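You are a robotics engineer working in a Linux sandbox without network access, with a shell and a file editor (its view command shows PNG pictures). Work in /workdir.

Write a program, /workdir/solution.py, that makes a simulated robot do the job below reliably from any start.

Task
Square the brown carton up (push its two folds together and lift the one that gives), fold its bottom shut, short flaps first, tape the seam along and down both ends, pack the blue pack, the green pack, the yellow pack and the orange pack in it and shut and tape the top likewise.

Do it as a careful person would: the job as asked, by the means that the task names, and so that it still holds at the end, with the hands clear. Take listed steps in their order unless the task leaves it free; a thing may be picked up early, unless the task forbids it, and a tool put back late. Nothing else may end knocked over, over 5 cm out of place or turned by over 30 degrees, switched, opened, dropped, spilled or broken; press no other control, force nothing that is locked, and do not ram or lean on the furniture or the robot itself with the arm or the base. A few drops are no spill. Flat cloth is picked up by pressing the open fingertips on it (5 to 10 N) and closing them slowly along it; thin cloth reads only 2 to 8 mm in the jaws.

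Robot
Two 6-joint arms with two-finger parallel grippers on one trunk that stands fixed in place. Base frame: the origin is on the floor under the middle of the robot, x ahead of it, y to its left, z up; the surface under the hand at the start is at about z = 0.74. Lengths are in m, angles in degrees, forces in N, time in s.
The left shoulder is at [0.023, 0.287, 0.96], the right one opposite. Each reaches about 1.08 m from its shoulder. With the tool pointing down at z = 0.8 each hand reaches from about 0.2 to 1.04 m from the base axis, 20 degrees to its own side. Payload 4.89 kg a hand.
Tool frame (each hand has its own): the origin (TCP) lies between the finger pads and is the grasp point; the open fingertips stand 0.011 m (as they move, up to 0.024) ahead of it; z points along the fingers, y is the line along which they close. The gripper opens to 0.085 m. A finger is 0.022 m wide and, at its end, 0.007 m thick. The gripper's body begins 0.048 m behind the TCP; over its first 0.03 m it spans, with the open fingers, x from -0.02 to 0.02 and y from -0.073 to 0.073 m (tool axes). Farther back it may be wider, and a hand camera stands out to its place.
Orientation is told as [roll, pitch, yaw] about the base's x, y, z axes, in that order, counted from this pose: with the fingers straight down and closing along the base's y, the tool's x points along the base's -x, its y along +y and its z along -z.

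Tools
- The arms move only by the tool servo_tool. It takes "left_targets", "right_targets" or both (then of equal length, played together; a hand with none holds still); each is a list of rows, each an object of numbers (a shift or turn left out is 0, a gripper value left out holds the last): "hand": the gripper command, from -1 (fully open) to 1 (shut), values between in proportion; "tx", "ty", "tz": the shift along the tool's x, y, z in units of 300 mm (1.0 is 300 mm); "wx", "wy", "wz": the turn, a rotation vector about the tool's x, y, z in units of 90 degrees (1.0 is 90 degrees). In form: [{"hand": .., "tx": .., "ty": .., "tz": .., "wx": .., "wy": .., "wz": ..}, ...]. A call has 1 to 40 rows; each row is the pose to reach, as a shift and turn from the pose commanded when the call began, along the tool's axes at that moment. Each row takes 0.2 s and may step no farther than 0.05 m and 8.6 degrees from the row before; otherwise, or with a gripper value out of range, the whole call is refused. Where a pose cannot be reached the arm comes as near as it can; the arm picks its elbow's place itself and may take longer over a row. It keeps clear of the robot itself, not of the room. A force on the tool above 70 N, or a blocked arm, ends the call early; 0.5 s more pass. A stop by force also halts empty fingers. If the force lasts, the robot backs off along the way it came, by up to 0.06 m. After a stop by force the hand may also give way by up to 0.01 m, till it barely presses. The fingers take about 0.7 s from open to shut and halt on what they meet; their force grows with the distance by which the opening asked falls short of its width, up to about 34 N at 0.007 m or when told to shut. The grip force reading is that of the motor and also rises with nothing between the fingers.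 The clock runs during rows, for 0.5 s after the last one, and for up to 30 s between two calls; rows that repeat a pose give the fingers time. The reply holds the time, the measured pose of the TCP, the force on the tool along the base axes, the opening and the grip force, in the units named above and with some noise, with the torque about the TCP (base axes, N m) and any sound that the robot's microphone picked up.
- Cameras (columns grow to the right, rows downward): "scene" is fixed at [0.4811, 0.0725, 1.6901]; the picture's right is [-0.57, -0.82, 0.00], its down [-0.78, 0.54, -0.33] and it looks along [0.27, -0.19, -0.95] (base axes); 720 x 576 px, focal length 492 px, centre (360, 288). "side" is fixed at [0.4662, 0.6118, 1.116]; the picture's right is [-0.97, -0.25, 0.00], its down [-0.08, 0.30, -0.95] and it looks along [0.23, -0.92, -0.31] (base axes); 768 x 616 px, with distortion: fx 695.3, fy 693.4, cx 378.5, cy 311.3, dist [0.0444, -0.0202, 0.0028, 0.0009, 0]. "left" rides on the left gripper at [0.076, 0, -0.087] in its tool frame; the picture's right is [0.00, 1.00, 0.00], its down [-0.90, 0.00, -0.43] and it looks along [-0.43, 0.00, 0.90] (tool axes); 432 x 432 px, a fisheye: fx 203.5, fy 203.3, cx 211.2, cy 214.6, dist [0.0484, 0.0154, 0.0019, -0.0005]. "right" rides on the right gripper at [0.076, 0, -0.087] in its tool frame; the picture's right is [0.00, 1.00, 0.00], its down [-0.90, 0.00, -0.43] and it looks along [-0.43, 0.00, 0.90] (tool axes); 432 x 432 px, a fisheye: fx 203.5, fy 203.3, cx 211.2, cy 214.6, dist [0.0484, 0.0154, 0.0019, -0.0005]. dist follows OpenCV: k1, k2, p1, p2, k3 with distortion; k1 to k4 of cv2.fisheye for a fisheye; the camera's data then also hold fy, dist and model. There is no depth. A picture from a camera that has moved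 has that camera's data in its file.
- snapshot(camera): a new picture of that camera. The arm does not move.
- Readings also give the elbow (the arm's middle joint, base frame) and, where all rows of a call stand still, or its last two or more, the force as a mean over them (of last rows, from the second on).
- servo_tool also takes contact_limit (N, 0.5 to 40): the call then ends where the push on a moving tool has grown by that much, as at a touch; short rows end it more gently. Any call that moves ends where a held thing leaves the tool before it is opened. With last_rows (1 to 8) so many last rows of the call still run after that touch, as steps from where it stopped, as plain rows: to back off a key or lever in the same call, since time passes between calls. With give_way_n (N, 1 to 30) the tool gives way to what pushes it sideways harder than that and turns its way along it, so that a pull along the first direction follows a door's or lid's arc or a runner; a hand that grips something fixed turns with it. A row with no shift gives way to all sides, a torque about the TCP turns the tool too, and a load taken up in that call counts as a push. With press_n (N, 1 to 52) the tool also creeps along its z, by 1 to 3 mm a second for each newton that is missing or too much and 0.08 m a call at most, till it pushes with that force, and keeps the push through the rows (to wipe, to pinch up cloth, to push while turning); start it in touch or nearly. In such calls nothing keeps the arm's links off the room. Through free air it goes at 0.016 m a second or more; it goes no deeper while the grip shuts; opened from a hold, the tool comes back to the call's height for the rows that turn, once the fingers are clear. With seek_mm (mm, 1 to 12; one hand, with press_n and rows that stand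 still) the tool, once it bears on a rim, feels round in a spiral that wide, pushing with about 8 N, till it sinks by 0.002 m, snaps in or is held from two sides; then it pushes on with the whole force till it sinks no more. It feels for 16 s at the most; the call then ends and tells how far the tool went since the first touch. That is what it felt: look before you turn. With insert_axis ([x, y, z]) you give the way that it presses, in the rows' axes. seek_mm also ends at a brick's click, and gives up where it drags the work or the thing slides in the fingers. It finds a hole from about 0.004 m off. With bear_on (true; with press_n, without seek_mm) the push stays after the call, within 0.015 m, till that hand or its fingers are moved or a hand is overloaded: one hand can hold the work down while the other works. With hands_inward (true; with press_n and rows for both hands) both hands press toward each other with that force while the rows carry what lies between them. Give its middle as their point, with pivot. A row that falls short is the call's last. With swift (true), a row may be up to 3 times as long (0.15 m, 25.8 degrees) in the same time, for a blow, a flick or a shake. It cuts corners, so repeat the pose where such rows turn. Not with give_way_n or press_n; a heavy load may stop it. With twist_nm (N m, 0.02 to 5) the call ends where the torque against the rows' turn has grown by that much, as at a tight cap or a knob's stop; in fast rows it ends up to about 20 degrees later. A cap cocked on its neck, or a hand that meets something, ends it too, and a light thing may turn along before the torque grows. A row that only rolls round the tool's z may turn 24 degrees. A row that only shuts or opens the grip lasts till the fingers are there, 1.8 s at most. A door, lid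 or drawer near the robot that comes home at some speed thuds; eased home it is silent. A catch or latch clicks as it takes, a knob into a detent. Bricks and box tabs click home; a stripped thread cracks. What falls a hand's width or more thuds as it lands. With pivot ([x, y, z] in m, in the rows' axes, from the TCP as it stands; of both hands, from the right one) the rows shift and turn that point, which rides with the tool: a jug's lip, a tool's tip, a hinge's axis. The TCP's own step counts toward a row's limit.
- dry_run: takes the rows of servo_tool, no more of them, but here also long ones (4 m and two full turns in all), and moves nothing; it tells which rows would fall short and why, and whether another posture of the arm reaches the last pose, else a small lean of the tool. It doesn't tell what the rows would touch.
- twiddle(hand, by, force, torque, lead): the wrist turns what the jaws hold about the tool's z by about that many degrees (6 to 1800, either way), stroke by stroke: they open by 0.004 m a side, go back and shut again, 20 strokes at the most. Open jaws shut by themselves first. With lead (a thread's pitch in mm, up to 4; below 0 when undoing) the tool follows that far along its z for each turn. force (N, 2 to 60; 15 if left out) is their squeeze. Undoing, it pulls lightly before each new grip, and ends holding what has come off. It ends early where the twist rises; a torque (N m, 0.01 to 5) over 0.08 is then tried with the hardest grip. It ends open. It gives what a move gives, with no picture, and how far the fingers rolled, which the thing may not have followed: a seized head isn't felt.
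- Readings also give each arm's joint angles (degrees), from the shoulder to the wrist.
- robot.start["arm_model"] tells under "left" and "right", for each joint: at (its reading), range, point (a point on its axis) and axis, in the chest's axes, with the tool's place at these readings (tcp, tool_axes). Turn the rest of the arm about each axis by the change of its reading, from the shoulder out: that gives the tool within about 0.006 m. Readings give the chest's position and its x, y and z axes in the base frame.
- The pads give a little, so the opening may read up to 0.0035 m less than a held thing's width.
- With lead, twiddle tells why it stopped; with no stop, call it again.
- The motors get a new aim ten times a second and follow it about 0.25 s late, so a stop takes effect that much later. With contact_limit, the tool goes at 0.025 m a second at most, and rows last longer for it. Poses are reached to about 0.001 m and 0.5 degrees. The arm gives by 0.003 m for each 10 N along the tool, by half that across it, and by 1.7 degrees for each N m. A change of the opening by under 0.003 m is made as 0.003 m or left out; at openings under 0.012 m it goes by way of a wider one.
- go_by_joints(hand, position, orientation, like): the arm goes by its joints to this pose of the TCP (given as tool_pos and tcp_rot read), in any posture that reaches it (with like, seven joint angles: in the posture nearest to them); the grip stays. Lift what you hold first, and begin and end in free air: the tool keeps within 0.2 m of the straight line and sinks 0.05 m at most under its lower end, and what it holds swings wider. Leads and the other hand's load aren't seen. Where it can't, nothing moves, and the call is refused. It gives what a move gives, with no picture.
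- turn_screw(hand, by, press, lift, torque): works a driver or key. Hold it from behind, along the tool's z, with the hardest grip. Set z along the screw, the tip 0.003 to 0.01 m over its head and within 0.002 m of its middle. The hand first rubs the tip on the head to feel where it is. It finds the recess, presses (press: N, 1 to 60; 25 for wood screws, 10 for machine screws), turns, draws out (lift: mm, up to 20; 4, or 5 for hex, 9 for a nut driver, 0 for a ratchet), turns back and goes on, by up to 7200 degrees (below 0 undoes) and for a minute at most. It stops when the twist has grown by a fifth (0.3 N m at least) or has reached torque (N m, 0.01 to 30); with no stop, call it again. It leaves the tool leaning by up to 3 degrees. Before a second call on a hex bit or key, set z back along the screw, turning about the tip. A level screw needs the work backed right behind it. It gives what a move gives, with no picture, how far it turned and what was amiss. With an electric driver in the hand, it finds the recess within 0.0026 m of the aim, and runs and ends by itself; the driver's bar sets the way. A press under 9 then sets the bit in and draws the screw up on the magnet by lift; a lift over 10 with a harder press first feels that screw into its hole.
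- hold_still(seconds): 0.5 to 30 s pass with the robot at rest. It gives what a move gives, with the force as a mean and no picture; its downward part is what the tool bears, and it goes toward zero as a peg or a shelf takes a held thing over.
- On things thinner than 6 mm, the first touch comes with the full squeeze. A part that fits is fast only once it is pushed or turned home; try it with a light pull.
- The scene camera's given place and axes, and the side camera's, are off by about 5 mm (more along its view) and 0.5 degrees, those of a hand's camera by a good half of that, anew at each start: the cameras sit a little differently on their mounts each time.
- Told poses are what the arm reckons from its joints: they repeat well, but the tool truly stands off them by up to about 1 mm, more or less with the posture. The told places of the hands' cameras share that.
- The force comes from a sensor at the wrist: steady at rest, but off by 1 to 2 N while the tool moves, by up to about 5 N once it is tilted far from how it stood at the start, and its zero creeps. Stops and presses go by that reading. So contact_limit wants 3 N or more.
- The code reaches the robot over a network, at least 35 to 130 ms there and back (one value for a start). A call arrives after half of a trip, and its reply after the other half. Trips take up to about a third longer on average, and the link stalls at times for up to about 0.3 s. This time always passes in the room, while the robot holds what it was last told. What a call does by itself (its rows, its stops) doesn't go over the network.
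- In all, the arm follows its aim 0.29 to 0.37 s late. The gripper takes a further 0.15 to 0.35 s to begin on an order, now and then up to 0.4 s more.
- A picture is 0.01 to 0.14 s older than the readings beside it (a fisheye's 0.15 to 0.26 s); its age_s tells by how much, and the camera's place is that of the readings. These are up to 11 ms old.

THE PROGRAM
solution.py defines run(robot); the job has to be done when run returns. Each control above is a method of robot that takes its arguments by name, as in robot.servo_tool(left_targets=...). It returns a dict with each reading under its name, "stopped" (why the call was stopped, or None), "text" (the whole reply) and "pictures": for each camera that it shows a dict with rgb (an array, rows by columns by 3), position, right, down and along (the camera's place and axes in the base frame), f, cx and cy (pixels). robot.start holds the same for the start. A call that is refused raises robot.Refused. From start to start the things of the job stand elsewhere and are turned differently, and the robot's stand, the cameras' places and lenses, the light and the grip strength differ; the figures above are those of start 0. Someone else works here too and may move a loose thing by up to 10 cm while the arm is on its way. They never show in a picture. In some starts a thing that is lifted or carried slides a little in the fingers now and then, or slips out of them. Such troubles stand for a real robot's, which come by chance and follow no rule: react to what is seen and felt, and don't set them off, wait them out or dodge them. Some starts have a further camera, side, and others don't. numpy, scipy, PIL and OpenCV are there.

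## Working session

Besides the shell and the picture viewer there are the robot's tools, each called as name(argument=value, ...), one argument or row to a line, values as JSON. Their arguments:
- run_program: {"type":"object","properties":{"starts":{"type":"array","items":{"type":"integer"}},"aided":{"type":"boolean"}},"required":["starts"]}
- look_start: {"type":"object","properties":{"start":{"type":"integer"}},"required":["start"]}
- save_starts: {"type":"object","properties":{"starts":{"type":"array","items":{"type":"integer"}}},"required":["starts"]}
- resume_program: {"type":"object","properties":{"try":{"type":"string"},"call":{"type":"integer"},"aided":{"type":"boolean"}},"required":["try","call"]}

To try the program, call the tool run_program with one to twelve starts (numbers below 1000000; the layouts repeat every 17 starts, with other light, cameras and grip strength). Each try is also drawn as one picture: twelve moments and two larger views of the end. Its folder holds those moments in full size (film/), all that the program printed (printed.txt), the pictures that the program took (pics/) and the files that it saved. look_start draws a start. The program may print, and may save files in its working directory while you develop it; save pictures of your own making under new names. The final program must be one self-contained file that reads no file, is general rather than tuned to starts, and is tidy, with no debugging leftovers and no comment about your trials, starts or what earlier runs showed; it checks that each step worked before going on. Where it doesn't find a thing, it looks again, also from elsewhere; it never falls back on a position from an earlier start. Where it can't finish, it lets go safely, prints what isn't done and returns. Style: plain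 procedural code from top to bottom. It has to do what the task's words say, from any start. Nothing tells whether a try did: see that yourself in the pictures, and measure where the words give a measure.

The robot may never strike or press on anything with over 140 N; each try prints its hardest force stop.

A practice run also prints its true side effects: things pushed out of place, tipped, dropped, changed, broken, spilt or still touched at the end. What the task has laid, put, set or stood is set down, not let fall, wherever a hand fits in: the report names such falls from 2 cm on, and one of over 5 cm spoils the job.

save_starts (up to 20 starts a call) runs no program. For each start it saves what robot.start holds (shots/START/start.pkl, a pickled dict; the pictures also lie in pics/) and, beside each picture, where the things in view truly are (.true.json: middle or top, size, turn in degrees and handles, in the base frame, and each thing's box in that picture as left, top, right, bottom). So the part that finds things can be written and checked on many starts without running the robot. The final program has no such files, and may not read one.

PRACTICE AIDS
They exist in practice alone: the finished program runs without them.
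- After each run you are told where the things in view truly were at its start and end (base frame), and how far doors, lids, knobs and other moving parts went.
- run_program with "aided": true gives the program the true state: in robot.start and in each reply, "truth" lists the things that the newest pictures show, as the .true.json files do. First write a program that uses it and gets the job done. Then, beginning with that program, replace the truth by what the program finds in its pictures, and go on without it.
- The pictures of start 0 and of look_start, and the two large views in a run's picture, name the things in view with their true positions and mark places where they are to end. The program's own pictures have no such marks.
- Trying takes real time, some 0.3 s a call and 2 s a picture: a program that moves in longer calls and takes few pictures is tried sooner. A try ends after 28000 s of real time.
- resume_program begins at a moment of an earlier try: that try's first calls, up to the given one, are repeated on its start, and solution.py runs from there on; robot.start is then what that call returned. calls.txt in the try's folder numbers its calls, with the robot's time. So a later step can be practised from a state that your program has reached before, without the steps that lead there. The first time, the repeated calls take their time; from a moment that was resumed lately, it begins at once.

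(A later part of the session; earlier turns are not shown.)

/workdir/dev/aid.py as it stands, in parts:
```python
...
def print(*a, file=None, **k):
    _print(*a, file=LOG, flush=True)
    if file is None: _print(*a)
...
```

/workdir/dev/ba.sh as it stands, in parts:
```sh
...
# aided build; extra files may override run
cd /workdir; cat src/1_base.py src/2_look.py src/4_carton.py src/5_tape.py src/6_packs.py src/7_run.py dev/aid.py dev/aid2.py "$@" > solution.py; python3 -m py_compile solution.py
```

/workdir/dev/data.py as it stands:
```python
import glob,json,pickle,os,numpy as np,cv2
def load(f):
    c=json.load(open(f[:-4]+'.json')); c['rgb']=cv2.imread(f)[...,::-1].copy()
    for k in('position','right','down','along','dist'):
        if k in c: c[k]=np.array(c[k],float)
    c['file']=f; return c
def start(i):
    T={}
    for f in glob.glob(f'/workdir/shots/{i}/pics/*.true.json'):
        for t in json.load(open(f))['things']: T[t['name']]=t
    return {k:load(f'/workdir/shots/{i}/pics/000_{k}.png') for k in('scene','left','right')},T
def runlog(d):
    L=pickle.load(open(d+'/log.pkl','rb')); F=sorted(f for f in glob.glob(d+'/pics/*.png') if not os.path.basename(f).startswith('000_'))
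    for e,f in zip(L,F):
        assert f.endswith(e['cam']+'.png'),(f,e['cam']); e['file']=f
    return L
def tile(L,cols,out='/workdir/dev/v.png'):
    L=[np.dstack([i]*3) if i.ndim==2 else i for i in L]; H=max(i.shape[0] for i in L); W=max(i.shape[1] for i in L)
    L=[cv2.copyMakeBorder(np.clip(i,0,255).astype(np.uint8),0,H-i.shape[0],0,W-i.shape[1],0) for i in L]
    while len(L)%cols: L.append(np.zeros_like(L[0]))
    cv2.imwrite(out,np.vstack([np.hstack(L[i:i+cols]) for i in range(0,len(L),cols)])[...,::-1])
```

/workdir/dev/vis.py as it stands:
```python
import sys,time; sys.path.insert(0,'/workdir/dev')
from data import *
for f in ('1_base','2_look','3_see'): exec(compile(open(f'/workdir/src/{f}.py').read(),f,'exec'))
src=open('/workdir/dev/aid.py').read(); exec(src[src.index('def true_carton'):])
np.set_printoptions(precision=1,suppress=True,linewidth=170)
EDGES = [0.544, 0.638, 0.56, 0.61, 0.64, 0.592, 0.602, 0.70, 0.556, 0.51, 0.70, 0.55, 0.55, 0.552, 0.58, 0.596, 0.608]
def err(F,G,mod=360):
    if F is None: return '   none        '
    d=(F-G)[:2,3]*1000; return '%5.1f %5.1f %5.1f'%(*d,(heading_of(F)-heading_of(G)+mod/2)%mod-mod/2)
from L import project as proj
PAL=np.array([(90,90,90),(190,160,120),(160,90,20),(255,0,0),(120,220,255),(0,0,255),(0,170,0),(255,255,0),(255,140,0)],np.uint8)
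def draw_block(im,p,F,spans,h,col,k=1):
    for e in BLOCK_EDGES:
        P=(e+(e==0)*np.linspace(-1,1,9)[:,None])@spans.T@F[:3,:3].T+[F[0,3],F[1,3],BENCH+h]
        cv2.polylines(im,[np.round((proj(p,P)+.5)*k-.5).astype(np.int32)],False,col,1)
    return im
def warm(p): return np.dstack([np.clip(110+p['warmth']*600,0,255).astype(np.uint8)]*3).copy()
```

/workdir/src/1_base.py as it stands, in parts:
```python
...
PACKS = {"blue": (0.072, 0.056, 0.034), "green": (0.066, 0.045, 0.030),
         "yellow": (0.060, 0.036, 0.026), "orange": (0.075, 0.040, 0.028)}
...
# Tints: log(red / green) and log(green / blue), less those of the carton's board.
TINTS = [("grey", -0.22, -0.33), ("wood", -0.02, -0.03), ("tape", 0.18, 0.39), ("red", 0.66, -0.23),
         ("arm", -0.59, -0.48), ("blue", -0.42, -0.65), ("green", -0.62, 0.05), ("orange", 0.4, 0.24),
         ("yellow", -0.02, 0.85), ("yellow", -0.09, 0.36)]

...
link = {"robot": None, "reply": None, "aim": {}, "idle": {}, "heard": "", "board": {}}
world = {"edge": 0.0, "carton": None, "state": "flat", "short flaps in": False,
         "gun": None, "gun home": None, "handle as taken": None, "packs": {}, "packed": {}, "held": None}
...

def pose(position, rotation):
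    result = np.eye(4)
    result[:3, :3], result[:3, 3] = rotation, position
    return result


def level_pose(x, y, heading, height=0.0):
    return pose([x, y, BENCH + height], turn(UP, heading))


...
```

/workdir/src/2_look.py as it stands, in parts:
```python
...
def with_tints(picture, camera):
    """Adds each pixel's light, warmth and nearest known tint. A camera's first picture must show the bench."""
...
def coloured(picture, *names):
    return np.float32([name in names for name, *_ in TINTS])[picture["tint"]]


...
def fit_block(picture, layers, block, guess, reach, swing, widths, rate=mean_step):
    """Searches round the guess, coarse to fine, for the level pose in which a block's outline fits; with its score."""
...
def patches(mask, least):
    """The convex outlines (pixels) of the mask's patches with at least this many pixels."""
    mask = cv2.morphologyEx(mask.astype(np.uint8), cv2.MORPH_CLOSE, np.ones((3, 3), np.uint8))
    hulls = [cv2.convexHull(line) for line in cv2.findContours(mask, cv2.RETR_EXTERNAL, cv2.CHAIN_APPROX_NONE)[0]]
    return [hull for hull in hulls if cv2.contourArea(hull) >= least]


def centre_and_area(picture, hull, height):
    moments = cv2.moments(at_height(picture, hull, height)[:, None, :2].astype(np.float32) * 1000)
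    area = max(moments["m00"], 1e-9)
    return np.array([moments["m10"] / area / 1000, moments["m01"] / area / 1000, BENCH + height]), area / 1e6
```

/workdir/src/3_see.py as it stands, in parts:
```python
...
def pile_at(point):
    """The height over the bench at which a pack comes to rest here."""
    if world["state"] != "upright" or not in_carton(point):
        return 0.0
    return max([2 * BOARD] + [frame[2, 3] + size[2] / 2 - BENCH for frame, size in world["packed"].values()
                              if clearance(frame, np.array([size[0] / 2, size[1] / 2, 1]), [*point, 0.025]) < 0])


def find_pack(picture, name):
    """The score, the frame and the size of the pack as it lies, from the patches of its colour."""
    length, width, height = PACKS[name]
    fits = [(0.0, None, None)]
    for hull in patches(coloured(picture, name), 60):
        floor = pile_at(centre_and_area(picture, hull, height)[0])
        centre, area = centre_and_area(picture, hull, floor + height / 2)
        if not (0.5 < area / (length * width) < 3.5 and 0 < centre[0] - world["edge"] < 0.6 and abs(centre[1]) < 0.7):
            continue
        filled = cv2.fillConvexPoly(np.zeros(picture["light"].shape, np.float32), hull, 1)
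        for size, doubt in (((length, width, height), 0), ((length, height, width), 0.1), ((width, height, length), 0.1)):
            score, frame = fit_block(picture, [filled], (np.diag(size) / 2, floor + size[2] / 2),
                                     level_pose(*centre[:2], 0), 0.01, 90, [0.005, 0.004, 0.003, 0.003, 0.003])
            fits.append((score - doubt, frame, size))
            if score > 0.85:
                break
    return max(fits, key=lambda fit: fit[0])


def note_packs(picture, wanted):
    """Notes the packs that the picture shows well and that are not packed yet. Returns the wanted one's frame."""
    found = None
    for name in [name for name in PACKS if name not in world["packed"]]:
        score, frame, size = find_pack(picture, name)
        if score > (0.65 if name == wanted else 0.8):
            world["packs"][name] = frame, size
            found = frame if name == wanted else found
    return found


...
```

```bash
cd /workdir; grep -E ">>|==" runs/027_start3/moves.txt | grep -E "handle|tape|== |gun" | cut -c1-120 | head -50; grep -E ">>" runs/027_start3/moves.txt | grep -E "carton" | cut -c1-105; grep -A32 "pack the yellow" runs/027_start3/moves.txt | cut -c1-150 | tail -22; cd dev; python3 -c "
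from vis import *
out=[]
for d in ('027_start3','027_start0'):
    L=runlog('/workdir/runs/'+d); link['board']={}
    for i,e in enumerate(L):
        if e['cam'] not in link['board']: with_tints(load(e['file']),e['cam'])
    S=[e for e in L if e['truth'].get('yellow pack',{}).get('centre',[0,0,0])[2]>.78 and 'search' in e['where']]
    G=[e for e in L if abs(e['truth'].get('green pack',{}).get('centre',[0,0,0])[2]-.762)<.002 and 'search' in e['where']]
    for e in (G[0],S[0]):
        p=with_tints(load(e['file']),e['cam']); PAL=np.array([(90,90,90),(190,160,120),(160,90,20),(255,0,0),(120,220,255),(0,0,255),(0,170,0),(255,140,0),(255,255,0),(255,255,150)],np.uint8)
        out+=[p['rgb'][30:290,80:360],PAL[p['tint']][30:290,80:360]]
tile(out,4)
"
```

```text
== 0 draw the hands back
== 3 find the things on the bench
   >> 11 gun (array([ 0.836 , -0.4184]), 32) -2.0 -2.4 h1.1
== 22 square the carton up
== 49 stand it bottom up
== 60 shut and tape its bottom
   >> 93 tape 0.0
   >> 96 gun (array([ 0.8362, -0.4178]), 32) 
   >> 101 handle [-0.7  1.6  0.4  1.7] (array([ 2.3,  0.4, -0.8]), 0)
   >> 105 handle [-1.2  0.7  3.8  1.7] (array([ 2.1,  1.1, -2.7]), 93)
   >> 107 handle [-1.2  0.7  3.8  1.8] (array([ 2.6,  1.3, -2.9]), 92)
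   >> 109 handle [-1.3  0.7  3.8  1.9] (array([ 2.2,  1.1, -3.2]), 92)
   >> 114 handle [-1.2 -0.2  3.9  1.3] (array([ 2.5,  1.6, -3.3]), 93)
   >> 118 handle [-1.3 -0.1  3.9  1. ] (array([ 2.2,  1.5, -2.9]), 93)
   >> 129 handle [-1.4 -0.   3.9  1.1] (array([ 3. ,  1.8, -3.2]), 93)
   >> 131 handle [-1.8  0.2  5.2  3.2] (array([ 2.4,  1.8, -2.5]), 92)
   >> 133 handle [-2.2  2.   5.   1.7] (array([ 2.7,  1.1, -2.4]), 91)
   >> 135 handle [-1.6  2.2  5.1  4.8] (array([ 2.6,  0.3, -2.1]), 92)
   >> 137 handle [-1.6  2.1  5.   4.6] (array([ 3.6, -0.1, -2.9]), 91)
   >> 139 handle [-1.6  2.   5.   4.6] (array([ 3.1,  0.6, -2.2]), 90)
   >> 145 handle [-0.3  0.9  5.2  4.3] (array([ 2.3,  1.4, -4.1]), 3)
   >> 151 tape 0.85
   >> 153 tape 1.0
   >> 153 tape 1.0
   >> 156 tape 1.0
   >> 156 tape 1.0
== 157 lay it on its side
   >> 159 tape 0.9
   >> 168 tape 0.6
   >> 177 tape 0.0
== 177 stand it upright
== 188 set it ready for packing
== 189 pack the blue pack
== 218 pack the green pack
== 240 pack the yellow pack
   >> 7 carton flat 0.62 [ 0.7157 -0.151 ] -88.8 | moved -54.3 119.0 h1.2 | err -0.9 -0.0 h-0.8 slots 1.0
   >> 9 carton flat 0.70 [ 0.7147 -0.1502] -88.4 | moved -1.0 0.8 h0.5 | err -1.9 0.7 h-0.4 slots 1.00 {'
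   >> 24 carton flat 0.73 [ 0.7155 -0.1492] -88.4 | moved 0.8 1.0 h0.0 | err -1.1 1.2 h-0.4 slots 1.00 {'
   >> 24 carton tube 0.38 [ 0.7422 -0.148 ] -87.0 | moved 27.5 2.3 h1.3 | err 25.1 6.7 h0.9  {'right wall
   >> 36 carton flat 0.76 [ 0.6697 -0.1625] -89.6 | moved 4.7 -2.5 h0.4 | err -2.6 -2.2 h-0.6 slots 1.00 
   >> 36 carton tube 0.36 [ 0.6965 -0.1658] -90.1 | moved 31.5 -5.8 h-0.1 | err 24.0 -1.2 h-0.8  {'right 
   >> 49 carton tube 0.71 [ 0.6717 -0.149 ] -89.8 | moved 2.0 3.5 h-0.2 | err -1.6 0.1 h-0.1  {'right wal
   >> 49 carton flat 0.43 [ 0.6302 -0.1388] -90.6 | moved -39.5 13.8 h-1.0 | err -42.8 69.2 h-0.6 slots 0
   >> 51 carton tube 0.71 [ 0.6704 -0.1495] -89.9 | moved -1.2 -0.5 h-0.1 | err -2.8 -0.4 h-0.2  {'right 
   >> 51 carton standing 0.17 [ 0.5747 -0.1695] -66.0 | moved -97.0 -20.5 h23.8 | err -98.6 -20.4 h23.7  
   >> 60 carton standing 0.96 [ 0.713  -0.1015] -45.4 | moved -2.0 -1.5 h-0.4 | err -1.5 -0.5 h-0.2  {'ri
   >> 60 carton tube 0.34 [ 0.6985 -0.0455] -45.4 | moved -16.5 54.5 h-0.4 | err -16.0 55.5 h-0.2  {'righ
   >> 61 carton standing 0.96 [ 0.7127 -0.102 ] -45.5 | moved -0.2 -0.5 h-0.1 | err -1.7 -1.0 h-0.3  {'ri
   >> 93 carton bottom up 0.63 [ 0.701 -0.112] -46.0 | moved -7.5 -5.7 h-0.4 | err -3.2 -1.9 h-0.2  {'lef
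   >> 151 carton bottom up 0.76 [ 0.7012 -0.1092] -45.3 | moved 0.2 2.8 h0.6 | err -4.9 0.6 h0.0  {'backB
   >> 159 carton bottom up 0.76 [ 0.7042 -0.1082] -45.3 | moved 3.0 1.0 h0.0 | err -1.9 1.6 h0.0  {'backB
   >> 159 carton on its side 0.70 [ 0.7297 -0.0754] -46.3 | moved 28.4 33.8 h-0.9 | err 23.5 34.4 h-0.9  
   >> 168 carton bottom up 0.71 [ 0.7093 -0.0978] -83.6 | moved -5.8 2.2 h1.4 | err -4.4 1.3 h1.1  {'left
   >> 177 carton on its side 0.63 [ 0.6617 -0.1334] -89.2 | moved -3.3 1.6 h0.8 | err -3.1 1.9 h0.1  {'le
   >> 177 carton bottom up 0.60 [ 0.6215 -0.1308] -89.9 | moved -43.5 4.2 h0.1 | err -43.3 4.6 h-0.7  {'l
   >> 179 carton on its side 0.72 [ 0.6627 -0.1362] -89.6 | moved 1.0 -2.8 h-0.4 | err -2.1 -0.9 h-0.4  {
   >> 179 carton upright 0.16 [ 0.7187 -0.0629] -91.2 | moved 57.0 70.5 h-2.1 | err 53.9 72.4 h-2.0  {'le
   >> 188 carton upright 0.93 [ 0.7117 -0.1003] -45.8 | moved -3.3 -0.3 h-0.8 | err -3.3 -0.6 h-0.8  {'fr
   >> 188 carton on its side 0.63 [ 0.7394 -0.0654] -44.3 | moved 24.4 34.6 h0.7 | err 24.4 34.3 h0.7  {'
   >> 189 carton upright 0.93 [ 0.7125 -0.1013] -45.5 | moved 0.8 -1.0 h0.2 | err -2.6 -1.6 h-0.6  {'fron
309 t744 travel:304 park:324 let_go:1317 | l [0.3984, 0.4485, 1.1028] F[0.7, 0.2, 0.3] g0.0480 r [0.3999, -0.5019, 1.0993] F[0.7, 0.5, -0.5] g0.0591 
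310 t750 travel:304 look_at:423 search:432 | l [0.3985, 0.4485, 1.1028] F[0.5, 0.0, 0.4] g0.0480 r [1.018, -0.467, 0.9862] F[-0.2, 0.6, -0.6] g0.0591 
   >> 311 yellow 0.34 [ 1.1707 -0.4547  0.753 ]  422.7 -315.8 h-71.6 ([0.748, -0.139, 0.79], 0)
   >> 311 orange 0.00   False ([0.774, 0.201, 0.754], 0)
312 t753 travel:304 look_at:423 search:432 | l [0.3983, 0.4487, 1.1027] F[0.3, -0.2, 0.4] g0.0480 r [1.0172, -0.3589, 1.0386] F[-0.1, 0.1, -0.5] g0.05
   >> 313 yellow 0.49 [ 1.1679 -0.4618  0.753 ]  419.9 -322.8 h-61.3 ([0.748, -0.139, 0.79], 0)
   >> 313 orange 0.00   False ([0.774, 0.201, 0.754], 0)
314 t760 travel:304 park:324 search:431 | l [0.3985, 0.4485, 1.1028] F[0.5, 0.0, 0.9] g0.0480 r [0.4006, -0.4995, 1.0989] F[0.7, 0.6, -0.8] g0.0591 
   >> 315 yellow 0.53 [ 1.1816 -0.4574  0.753 ]  433.6 -318.4 h-78.2 ([0.748, -0.139, 0.79], 0)
   >> 315 orange 0.94 [0.7788 0.1951 0.754 ]  4.8 -5.9 h-0.1 ([0.774, 0.201, 0.754], 0)
316 t768 travel:304 look_at:423 search:432 | l [0.3985, 0.4485, 1.1028] F[0.9, 0.1, 0.4] g0.0480 r [1.02, -0.5677, 1.0384] F[-0.3, 0.7, -0.7] g0.0591 
   >> 317 yellow 0.52 [ 1.1668 -0.4758  0.753 ]  418.8 -336.8 h-30.8 ([0.748, -0.139, 0.79], 0)
   >> 317 orange 0.00   False ([0.774, 0.201, 0.754], 0)
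318 t771 travel:304 look_at:423 search:432 | l [0.3985, 0.4485, 1.1027] F[0.5, 0.1, 0.6] g0.0480 r [0.9863, -0.468, 1.0732] F[0.7, 0.4, -0.6] g0.0591 
   >> 319 yellow 0.46 [ 1.16   -0.4677  0.753 ]  412.0 -328.8 h-41.5 ([0.748, -0.139, 0.79], 0)
   >> 319 orange 0.63 [ 0.8607 -0.3747  0.754 ]  86.7 -575.7 h52.7 ([0.774, 0.201, 0.754], 0)
320 t774 travel:304 look_at:423 search:432 | l [0.3984, 0.4486, 1.1028] F[0.3, 0.0, 0.5] g0.0480 r [1.0781, -0.4635, 1.0679] F[-0.2, 0.8, -0.5] g0.059
   >> 321 yellow 0.34 [ 1.1632 -0.4694  0.753 ]  415.2 -330.4 h-26.2 ([0.748, -0.139, 0.79], 0)
   >> 321 orange 0.00   False ([0.774, 0.201, 0.754], 0)
Trying to pack the yellow pack: the yellow pack is not to be seen.
322 t780 travel:304 park:324 let_go:1317 | l [0.3985, 0.4485, 1.1028] F[0.4, 0.1, 0.6] g0.0480 r [0.4005, -0.5018, 1.0976] F[0.4, 0.7, -0.3] g0.0591 
Not done: pack the yellow pack; pack the orange pack; shut and tape its top; take the hands clear.
```

View /workdir/dev/v.png

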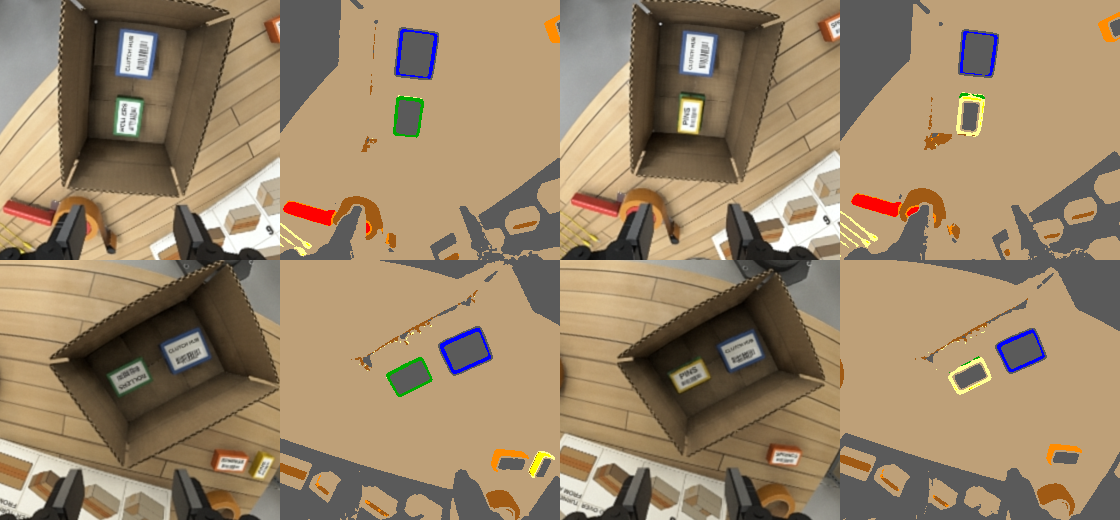

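```bash
cd /workdir; for r in 027_start3 027_start0; do grep -E ">> [0-9]+ (yellow|green|blue)" runs/$r/moves.txt | awk '$4>0' | cut -c1-130 | sed -n '1,32p' | tail -19; done
```

```text
   >> 197 green 0.47 [0.8039 0.1033 0.755 ]  -2.1 3.3 h0.1 ([0.806, 0.1, 0.755], 0)
   >> 197 yellow 0.96 [0.8799 0.2373 0.753 ]  -5.1 1.3 h1.0 ([0.885, 0.236, 0.753], 0)
   >> 211 green 0.92 [0.8025 0.0974 0.755 ]  -3.5 -2.6 h0.1 ([0.806, 0.1, 0.755], 0)
   >> 211 yellow 0.67 [0.8791 0.2294 0.753 ]  -5.9 -6.6 h-1.5 ([0.885, 0.236, 0.753], 0)
   >> 213 green 0.88 [0.8017 0.1015 0.755 ]  -4.3 1.5 h1.0 ([0.806, 0.1, 0.755], 0)
   >> 213 yellow 0.80 [ 1.1602 -0.4748  0.753 ]  275.2 -710.8 h-72.7 ([0.885, 0.236, 0.753], 0)
   >> 215 blue 0.92 [ 0.6821 -0.0687  0.764 ]  6.1 -4.7 h-0.1 ([0.676, -0.064, 0.764], 0)
   >> 215 green 0.91 [0.8117 0.0947 0.755 ]  5.7 -5.3 h0.5 ([0.806, 0.1, 0.755], 0)
   >> 215 yellow 0.84 [0.8901 0.2302 0.753 ]  5.1 -5.8 h0.0 ([0.885, 0.236, 0.753], 0)
   >> 217 blue 0.90 [ 0.6728 -0.0626  0.764 ]  -3.2 1.4 h-0.5 ([0.676, -0.064, 0.764], 0)
   >> 217 green 0.91 [0.8024 0.0985 0.755 ]  -3.6 -1.5 h0.1 ([0.806, 0.1, 0.755], 0)
   >> 217 yellow 0.68 [0.8793 0.2307 0.753 ]  -5.7 -5.3 h-1.5 ([0.885, 0.236, 0.753], 0)
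   >> 220 green 0.94 [0.8032 0.0989 0.755 ]  -2.8 -1.1 h0.1 ([0.806, 0.1, 0.755], 0)
   >> 220 yellow 0.84 [0.8823 0.2328 0.753 ]  -2.7 -3.2 h-0.5 ([0.885, 0.236, 0.753], 0)
   >> 225 green 0.91 [0.8037 0.101  0.755 ]  -2.3 1.0 h0.1 ([0.806, 0.1, 0.755], 0)
   >> 225 yellow 0.97 [0.8811 0.234  0.753 ]  -3.9 -2.0 h0.0 ([0.885, 0.236, 0.753], 0)
   >> 239 green 0.90 [ 0.7474 -0.141   0.762 ]  -1.6 -3.0 h-1.6 ([0.749, -0.138, 0.762], 0)
   >> 239 yellow 0.71 [0.8793 0.226  0.753 ]  -5.7 -10.0 h-2.0 ([0.885, 0.236, 0.753], 0)
   >> 242 yellow 0.78 [0.8825 0.2339 0.753 ]  -2.5 -2.1 h1.5 ([0.885, 0.236, 0.753], 0)
   >> 23 green 0.85 [ 0.7707 -0.0247  0.755 ]  -0.3 -6.7 h-0.9 ([0.771, -0.018, 0.755], 0)
   >> 23 yellow 0.77 [0.8498 0.0997 0.753 ]  -0.2 -6.3 h1.1 ([0.85, 0.106, 0.753], 0)
   >> 197 blue 0.92 [0.6202 0.0217 0.757 ]  -2.8 -5.3 h0.3 ([0.623, 0.027, 0.757], 0)
   >> 197 green 0.85 [ 0.7673 -0.0234  0.755 ]  -3.7 -5.4 h-0.5 ([0.771, -0.018, 0.755], 0)
   >> 197 yellow 0.72 [0.8446 0.0989 0.753 ]  -5.4 -7.1 h-3.0 ([0.85, 0.106, 0.753], 0)
   >> 202 blue 0.93 [0.6214 0.0243 0.757 ]  -1.6 -2.7 h0.3 ([0.623, 0.027, 0.757], 0)
   >> 202 green 0.51 [ 0.7685 -0.0208  0.755 ]  -2.5 -2.8 h-0.9 ([0.771, -0.018, 0.755], 0)
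   >> 202 yellow 0.83 [0.8445 0.1028 0.753 ]  -5.5 -3.2 h0.1 ([0.85, 0.106, 0.753], 0)
   >> 216 blue 0.94 [ 0.6783 -0.1675  0.764 ]  0.3 -2.5 h-0.3 ([0.678, -0.165, 0.764], 0)
   >> 216 green 0.37 [ 0.7735 -0.0199  0.7625] (0.066, 0.03, 0.045) 2.5 -1.9 h-10.5 ([0.771, -0.018, 0.755], 0)
   >> 216 yellow 0.68 [ 1.118 -0.64   0.753]  268.0 -746.0 h-49.1 ([0.85, 0.106, 0.753], 0)
   >> 219 green 0.88 [ 0.7688 -0.0226  0.755 ]  -2.2 -4.6 h-0.5 ([0.771, -0.018, 0.755], 0)
   >> 219 yellow 0.74 [0.8472 0.101  0.753 ]  -2.8 -5.0 h-1.5 ([0.85, 0.106, 0.753], 0)
   >> 224 green 0.94 [ 0.7736 -0.0172  0.755 ]  2.6 0.8 h-0.5 ([0.771, -0.018, 0.755], 0)
   >> 224 yellow 0.94 [0.8533 0.1061 0.753 ]  3.3 0.1 h0.6 ([0.85, 0.106, 0.753], 0)
   >> 238 green 0.89 [ 0.7468 -0.2457  0.762 ]  -0.2 -2.7 h-0.4 ([0.747, -0.243, 0.762], 0)
   >> 238 yellow 0.65 [0.849  0.1005 0.753 ]  -1.0 -5.5 h-0.4 ([0.85, 0.106, 0.753], 0)
   >> 241 yellow 0.77 [0.8478 0.1    0.753 ]  -2.2 -6.0 h1.6 ([0.85, 0.106, 0.753], 0)
   >> 246 yellow 0.92 [0.8486 0.1016 0.753 ]  -1.4 -4.4 h-0.4 ([0.85, 0.106, 0.753], 0)
```

```bash
cd /workdir/dev; cat > v8.py <<'E'
from vis import *
import itertools
data=[]
for d in ('027_start3','027_start0'):
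    L=runlog('/workdir/runs/'+d)
    data.append((d,[e for e in L if 'survey' in e['where'] or e['n']<25 or e['n']>190]))
for label,Y,tape in (('old',[("yellow",-.02,.85),("yellow",-.09,.36)],(.18,.39)),('a',[("yellow",-.05,.62)],(.22,.40)),('b',[("yellow",-.06,.52)],(.2,.40))):
    TINTS[:]=[t for t in TINTS if t[0] not in('yellow','tape')]+Y+[('tape',*tape)]; res={n:[] for n in PACKS}
    for d,L in data:
        link['board']={}
        for e in L[:32]:
            p=with_tints(load(e['file']),e['cam']); world.update(e['world'])
            if not world['edge']: continue
            for n in (PACKS if label=='old' else ['yellow']):
                t=e['truth'].get(n+' pack')
                if not t or n in world['packed'] or np.linalg.norm((t['centre']-p['position'])[:2])>.2 or t['centre'][2]>.8: continue
                s,F,sz=find_pack(p,n); res[n].append('%d:%.2f%s'%(e['n'],s,'' if F is not None and np.linalg.norm(F[:3,3]-t['centre'])<.012 else '!'))
                if s==0 and label=='old': print(d,e['n'],n,[(centre_and_area(p,h,.02)) for h in patches(coloured(p,n),60)][:4])
    for n in res:
        if res[n]: print(label,n,*res[n])
E
python3 v8.py | cut -c1-330
```

```text
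027_start3 211 blue [(array([ 0.6806, -0.0473,  0.76  ]), 0.0013460329012892906), (array([ 0.6533, -0.0741,  0.76  ]), 0.0009732113971163053)]
027_start3 213 blue []
027_start3 242 orange []
old blue 14:0.78 16:0.86 19:0.76 192:0.88 197:0.80 211:0.00! 213:0.00! 215:0.92 217:0.90 14:0.83 16:0.93 19:0.82 21:0.45 23:0.80 197:0.92 202:0.93 216:0.94
old green 14:0.94 16:0.85 19:0.94 192:0.85 213:0.88 220:0.94 225:0.91 239:0.90 14:0.90 16:0.84 19:0.88 23:0.85 197:0.85 219:0.88 224:0.94 238:0.89
old yellow 220:0.84 225:0.97 242:0.78 247:0.94 261:0.47 263:0.45! 267:0.57! 14:0.66 19:0.64 21:0.82 23:0.77 219:0.74 224:0.94 241:0.77 246:0.92 260:0.59! 262:0.47 266:0.60! 268:0.76!
old orange 14:0.71! 16:0.26! 19:0.69! 192:0.17! 197:0.61 213:0.51 220:0.72! 225:0.96 242:0.00! 247:0.48! 263:0.60! 14:0.84! 19:0.86! 23:0.51 219:0.81! 224:0.95 241:0.56 246:0.94
a yellow 220:0.52! 225:0.93 242:0.70! 247:0.91 261:0.61 263:0.64 267:0.76! 14:0.52! 19:0.66 21:0.46 23:0.64 219:0.51 224:0.94 241:0.53 246:0.95 260:0.51! 262:0.54 266:0.59! 268:0.82!
b yellow 220:0.95 225:0.95 242:0.65! 247:0.93 261:0.58 263:0.55! 267:0.88 14:0.83 19:0.84 21:0.54 23:0.87 219:0.92 224:0.96 241:0.90 246:0.95 260:0.55! 262:0.48 266:0.60 268:0.80!
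```

```bash
cd /workdir; python3 - <<'E'
p='src/3_see.py'; s=open(p).read()
a=s.index('def find_pack'); b=s.index('def note_packs')
s=s[:a]+'''def filled(picture, hull):
    return cv2.fillConvexPoly(np.zeros(picture["light"].shape, np.float32), hull, 1)


def find_pack(picture, name):
    """The score, the frame and the size of the pack as it lies: a patch of its colour, round a label if that is up."""
    length, width, height = PACKS[name]
    colour, grey = coloured(picture, name), coloured(picture, "grey")
    _, parts = cv2.connectedComponents(grey.astype(np.uint8), connectivity=4)
    rims = cv2.dilate(parts.astype(np.float32), np.ones((5, 5), np.uint8)).astype(int)[grey == 0]
    framed = np.bincount(rims, colour[grey == 0], parts.max() + 1) > 0.2 * np.bincount(rims, minlength=parts.max() + 1)
    label = framed[parts] * grey
    fits = [(0.0, None, None)]
    for hull in patches(colour + label, 60):
        floor = pile_at(centre_and_area(picture, hull, height)[0])
        centre, area = centre_and_area(picture, hull, floor + height / 2)
        if not (0.4 < area / (length * width) < 3.5 and 0 < centre[0] - world["edge"] < 0.48 and abs(centre[1]) < 0.6):
            continue
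        patch = filled(picture, hull)
        sizes = ([(length, width, height)] if label[patch > 0].mean() > 0.15 else
                 [(length, width, height), (length, height, width), (width, height, length)] if colour[patch > 0].mean() > 0.8 else [])
        for size in sizes:
            fits.append((*fit_block(picture, [patch], (np.diag(size) / 2, floor + size[2] / 2),
                                    level_pose(*centre[:2], 0), 0.012, 90, [0.006] + [0.005] * 4), size))
    return max(fits, key=lambda fit: fit[0])


'''+s[b:]
open(p,'w').write(s)
p='src/1_base.py'; s=open(p).read()
s=s.replace('("tape", 0.18, 0.39)','("tape", 0.2, 0.4)').replace('''("yellow", -0.02, 0.85), ("yellow", -0.09, 0.36)]''','''("yellow", -0.06, 0.52)]''')
open(p,'w').write(s)
E
cd dev; cat > v8.py <<'E'
from vis import *
res={n:[] for n in PACKS}; false=[]
for d in sys.argv[1:]:
    L=runlog(glob.glob('/workdir/runs/'+d)[0]); link['board']={}
    for e in L:
        if e['cam'] in link['board'] and not ('see_pack' in e['where'] or 'take_pack' in e['where']): continue
        p=with_tints(load(e['file']),e['cam']); world.update(e['world'])
        if not world['edge'] or e['n']>275: continue
        for n in PACKS:
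            if n in world['packed']: continue
            t=e['truth'].get(n+' pack'); s,F,sz=find_pack(p,n)
            ok=F is not None and t and np.linalg.norm(F[:3,3]-t['centre'])<.017
            if F is not None and not ok and s>.4: false.append('%s%d:%.2f'%(n[0],e['n'],s))
            if t and np.linalg.norm((t['centre']-p['position'])[:2])<.2: res[n].append('%d:%.2f%s'%(e['n'],s,'' if ok else '!'))
for n in res: print(n,*res[n])
print('false',*false)
E
python3 v8.py 027_start3 027_start0
```

```text
blue 14:0.95 197:0.96 215:0.96 14:0.89 202:0.95
green 14:0.96 225:0.94 14:0.94 224:0.95
yellow 225:0.97 247:0.95 14:0.93 224:0.97 246:0.96
orange 14:0.00! 197:0.00! 225:0.97 247:0.00! 14:0.95 224:0.96 246:0.96
false y264:0.52
```

```bash
cd /workdir/dev; sed -i "s/not ('see_pack' in e\['where'\] or 'take_pack' in e\['where'\])/not (e['world']['state']=='upright' or 12<e['n']<24)/" v8.py; python3 v8.py 027_start3 027_start0; python3 -c "
from vis import *
out=[]
L=runlog('/workdir/runs/027_start3'); link['board']={}
PAL=np.array([(90,90,90),(190,160,120),(160,90,20),(255,0,0),(120,220,255),(0,0,255),(0,170,0),(255,140,0),(255,255,0),(255,255,150)],np.uint8)
for e in L:
    if e['cam'] not in link['board'] or e['n'] in (197,211,242):
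        p=with_tints(load(e['file']),e['cam'])
        if e['cam']=='left': out+=[p['rgb'][0:280,60:380],PAL[p['tint']][0:280,60:380]]
print(link['board'])
tile(out,4)
"
```

```text
blue 14:0.95 16:0.86 19:0.95 192:0.86 197:0.96 211:0.88 213:0.67 215:0.96 217:0.87 14:0.89 16:0.96 19:0.89 21:0.82 23:0.91 197:0.85 202:0.95 216:0.96
green 14:0.96 16:0.92 19:0.96 192:0.92 213:0.94 220:0.96 225:0.94 239:0.95 14:0.94 16:0.92 19:0.94 23:0.94 197:0.92 219:0.94 224:0.95 238:0.95
yellow 220:0.00! 225:0.97 242:0.00! 247:0.95 261:0.00! 263:0.00! 267:0.00! 14:0.93 19:0.93 21:0.88 23:0.94 219:0.96 224:0.97 241:0.95 246:0.96 260:0.83 262:0.00! 266:0.89 268:0.00!
orange 14:0.00! 16:0.00! 19:0.00! 192:0.00! 197:0.00! 213:0.00! 220:0.00! 225:0.97 242:0.00! 247:0.00! 263:0.00! 14:0.95 19:0.94 23:0.90 219:0.95 224:0.96 241:0.95 246:0.96
false y264:0.52
{'right': array([0.2041, 0.3087], dtype=float32), 'left': array([0.1654, 0.2873], dtype=float32), 'scene': array([0.2053, 0.3238], dtype=float32)}
```

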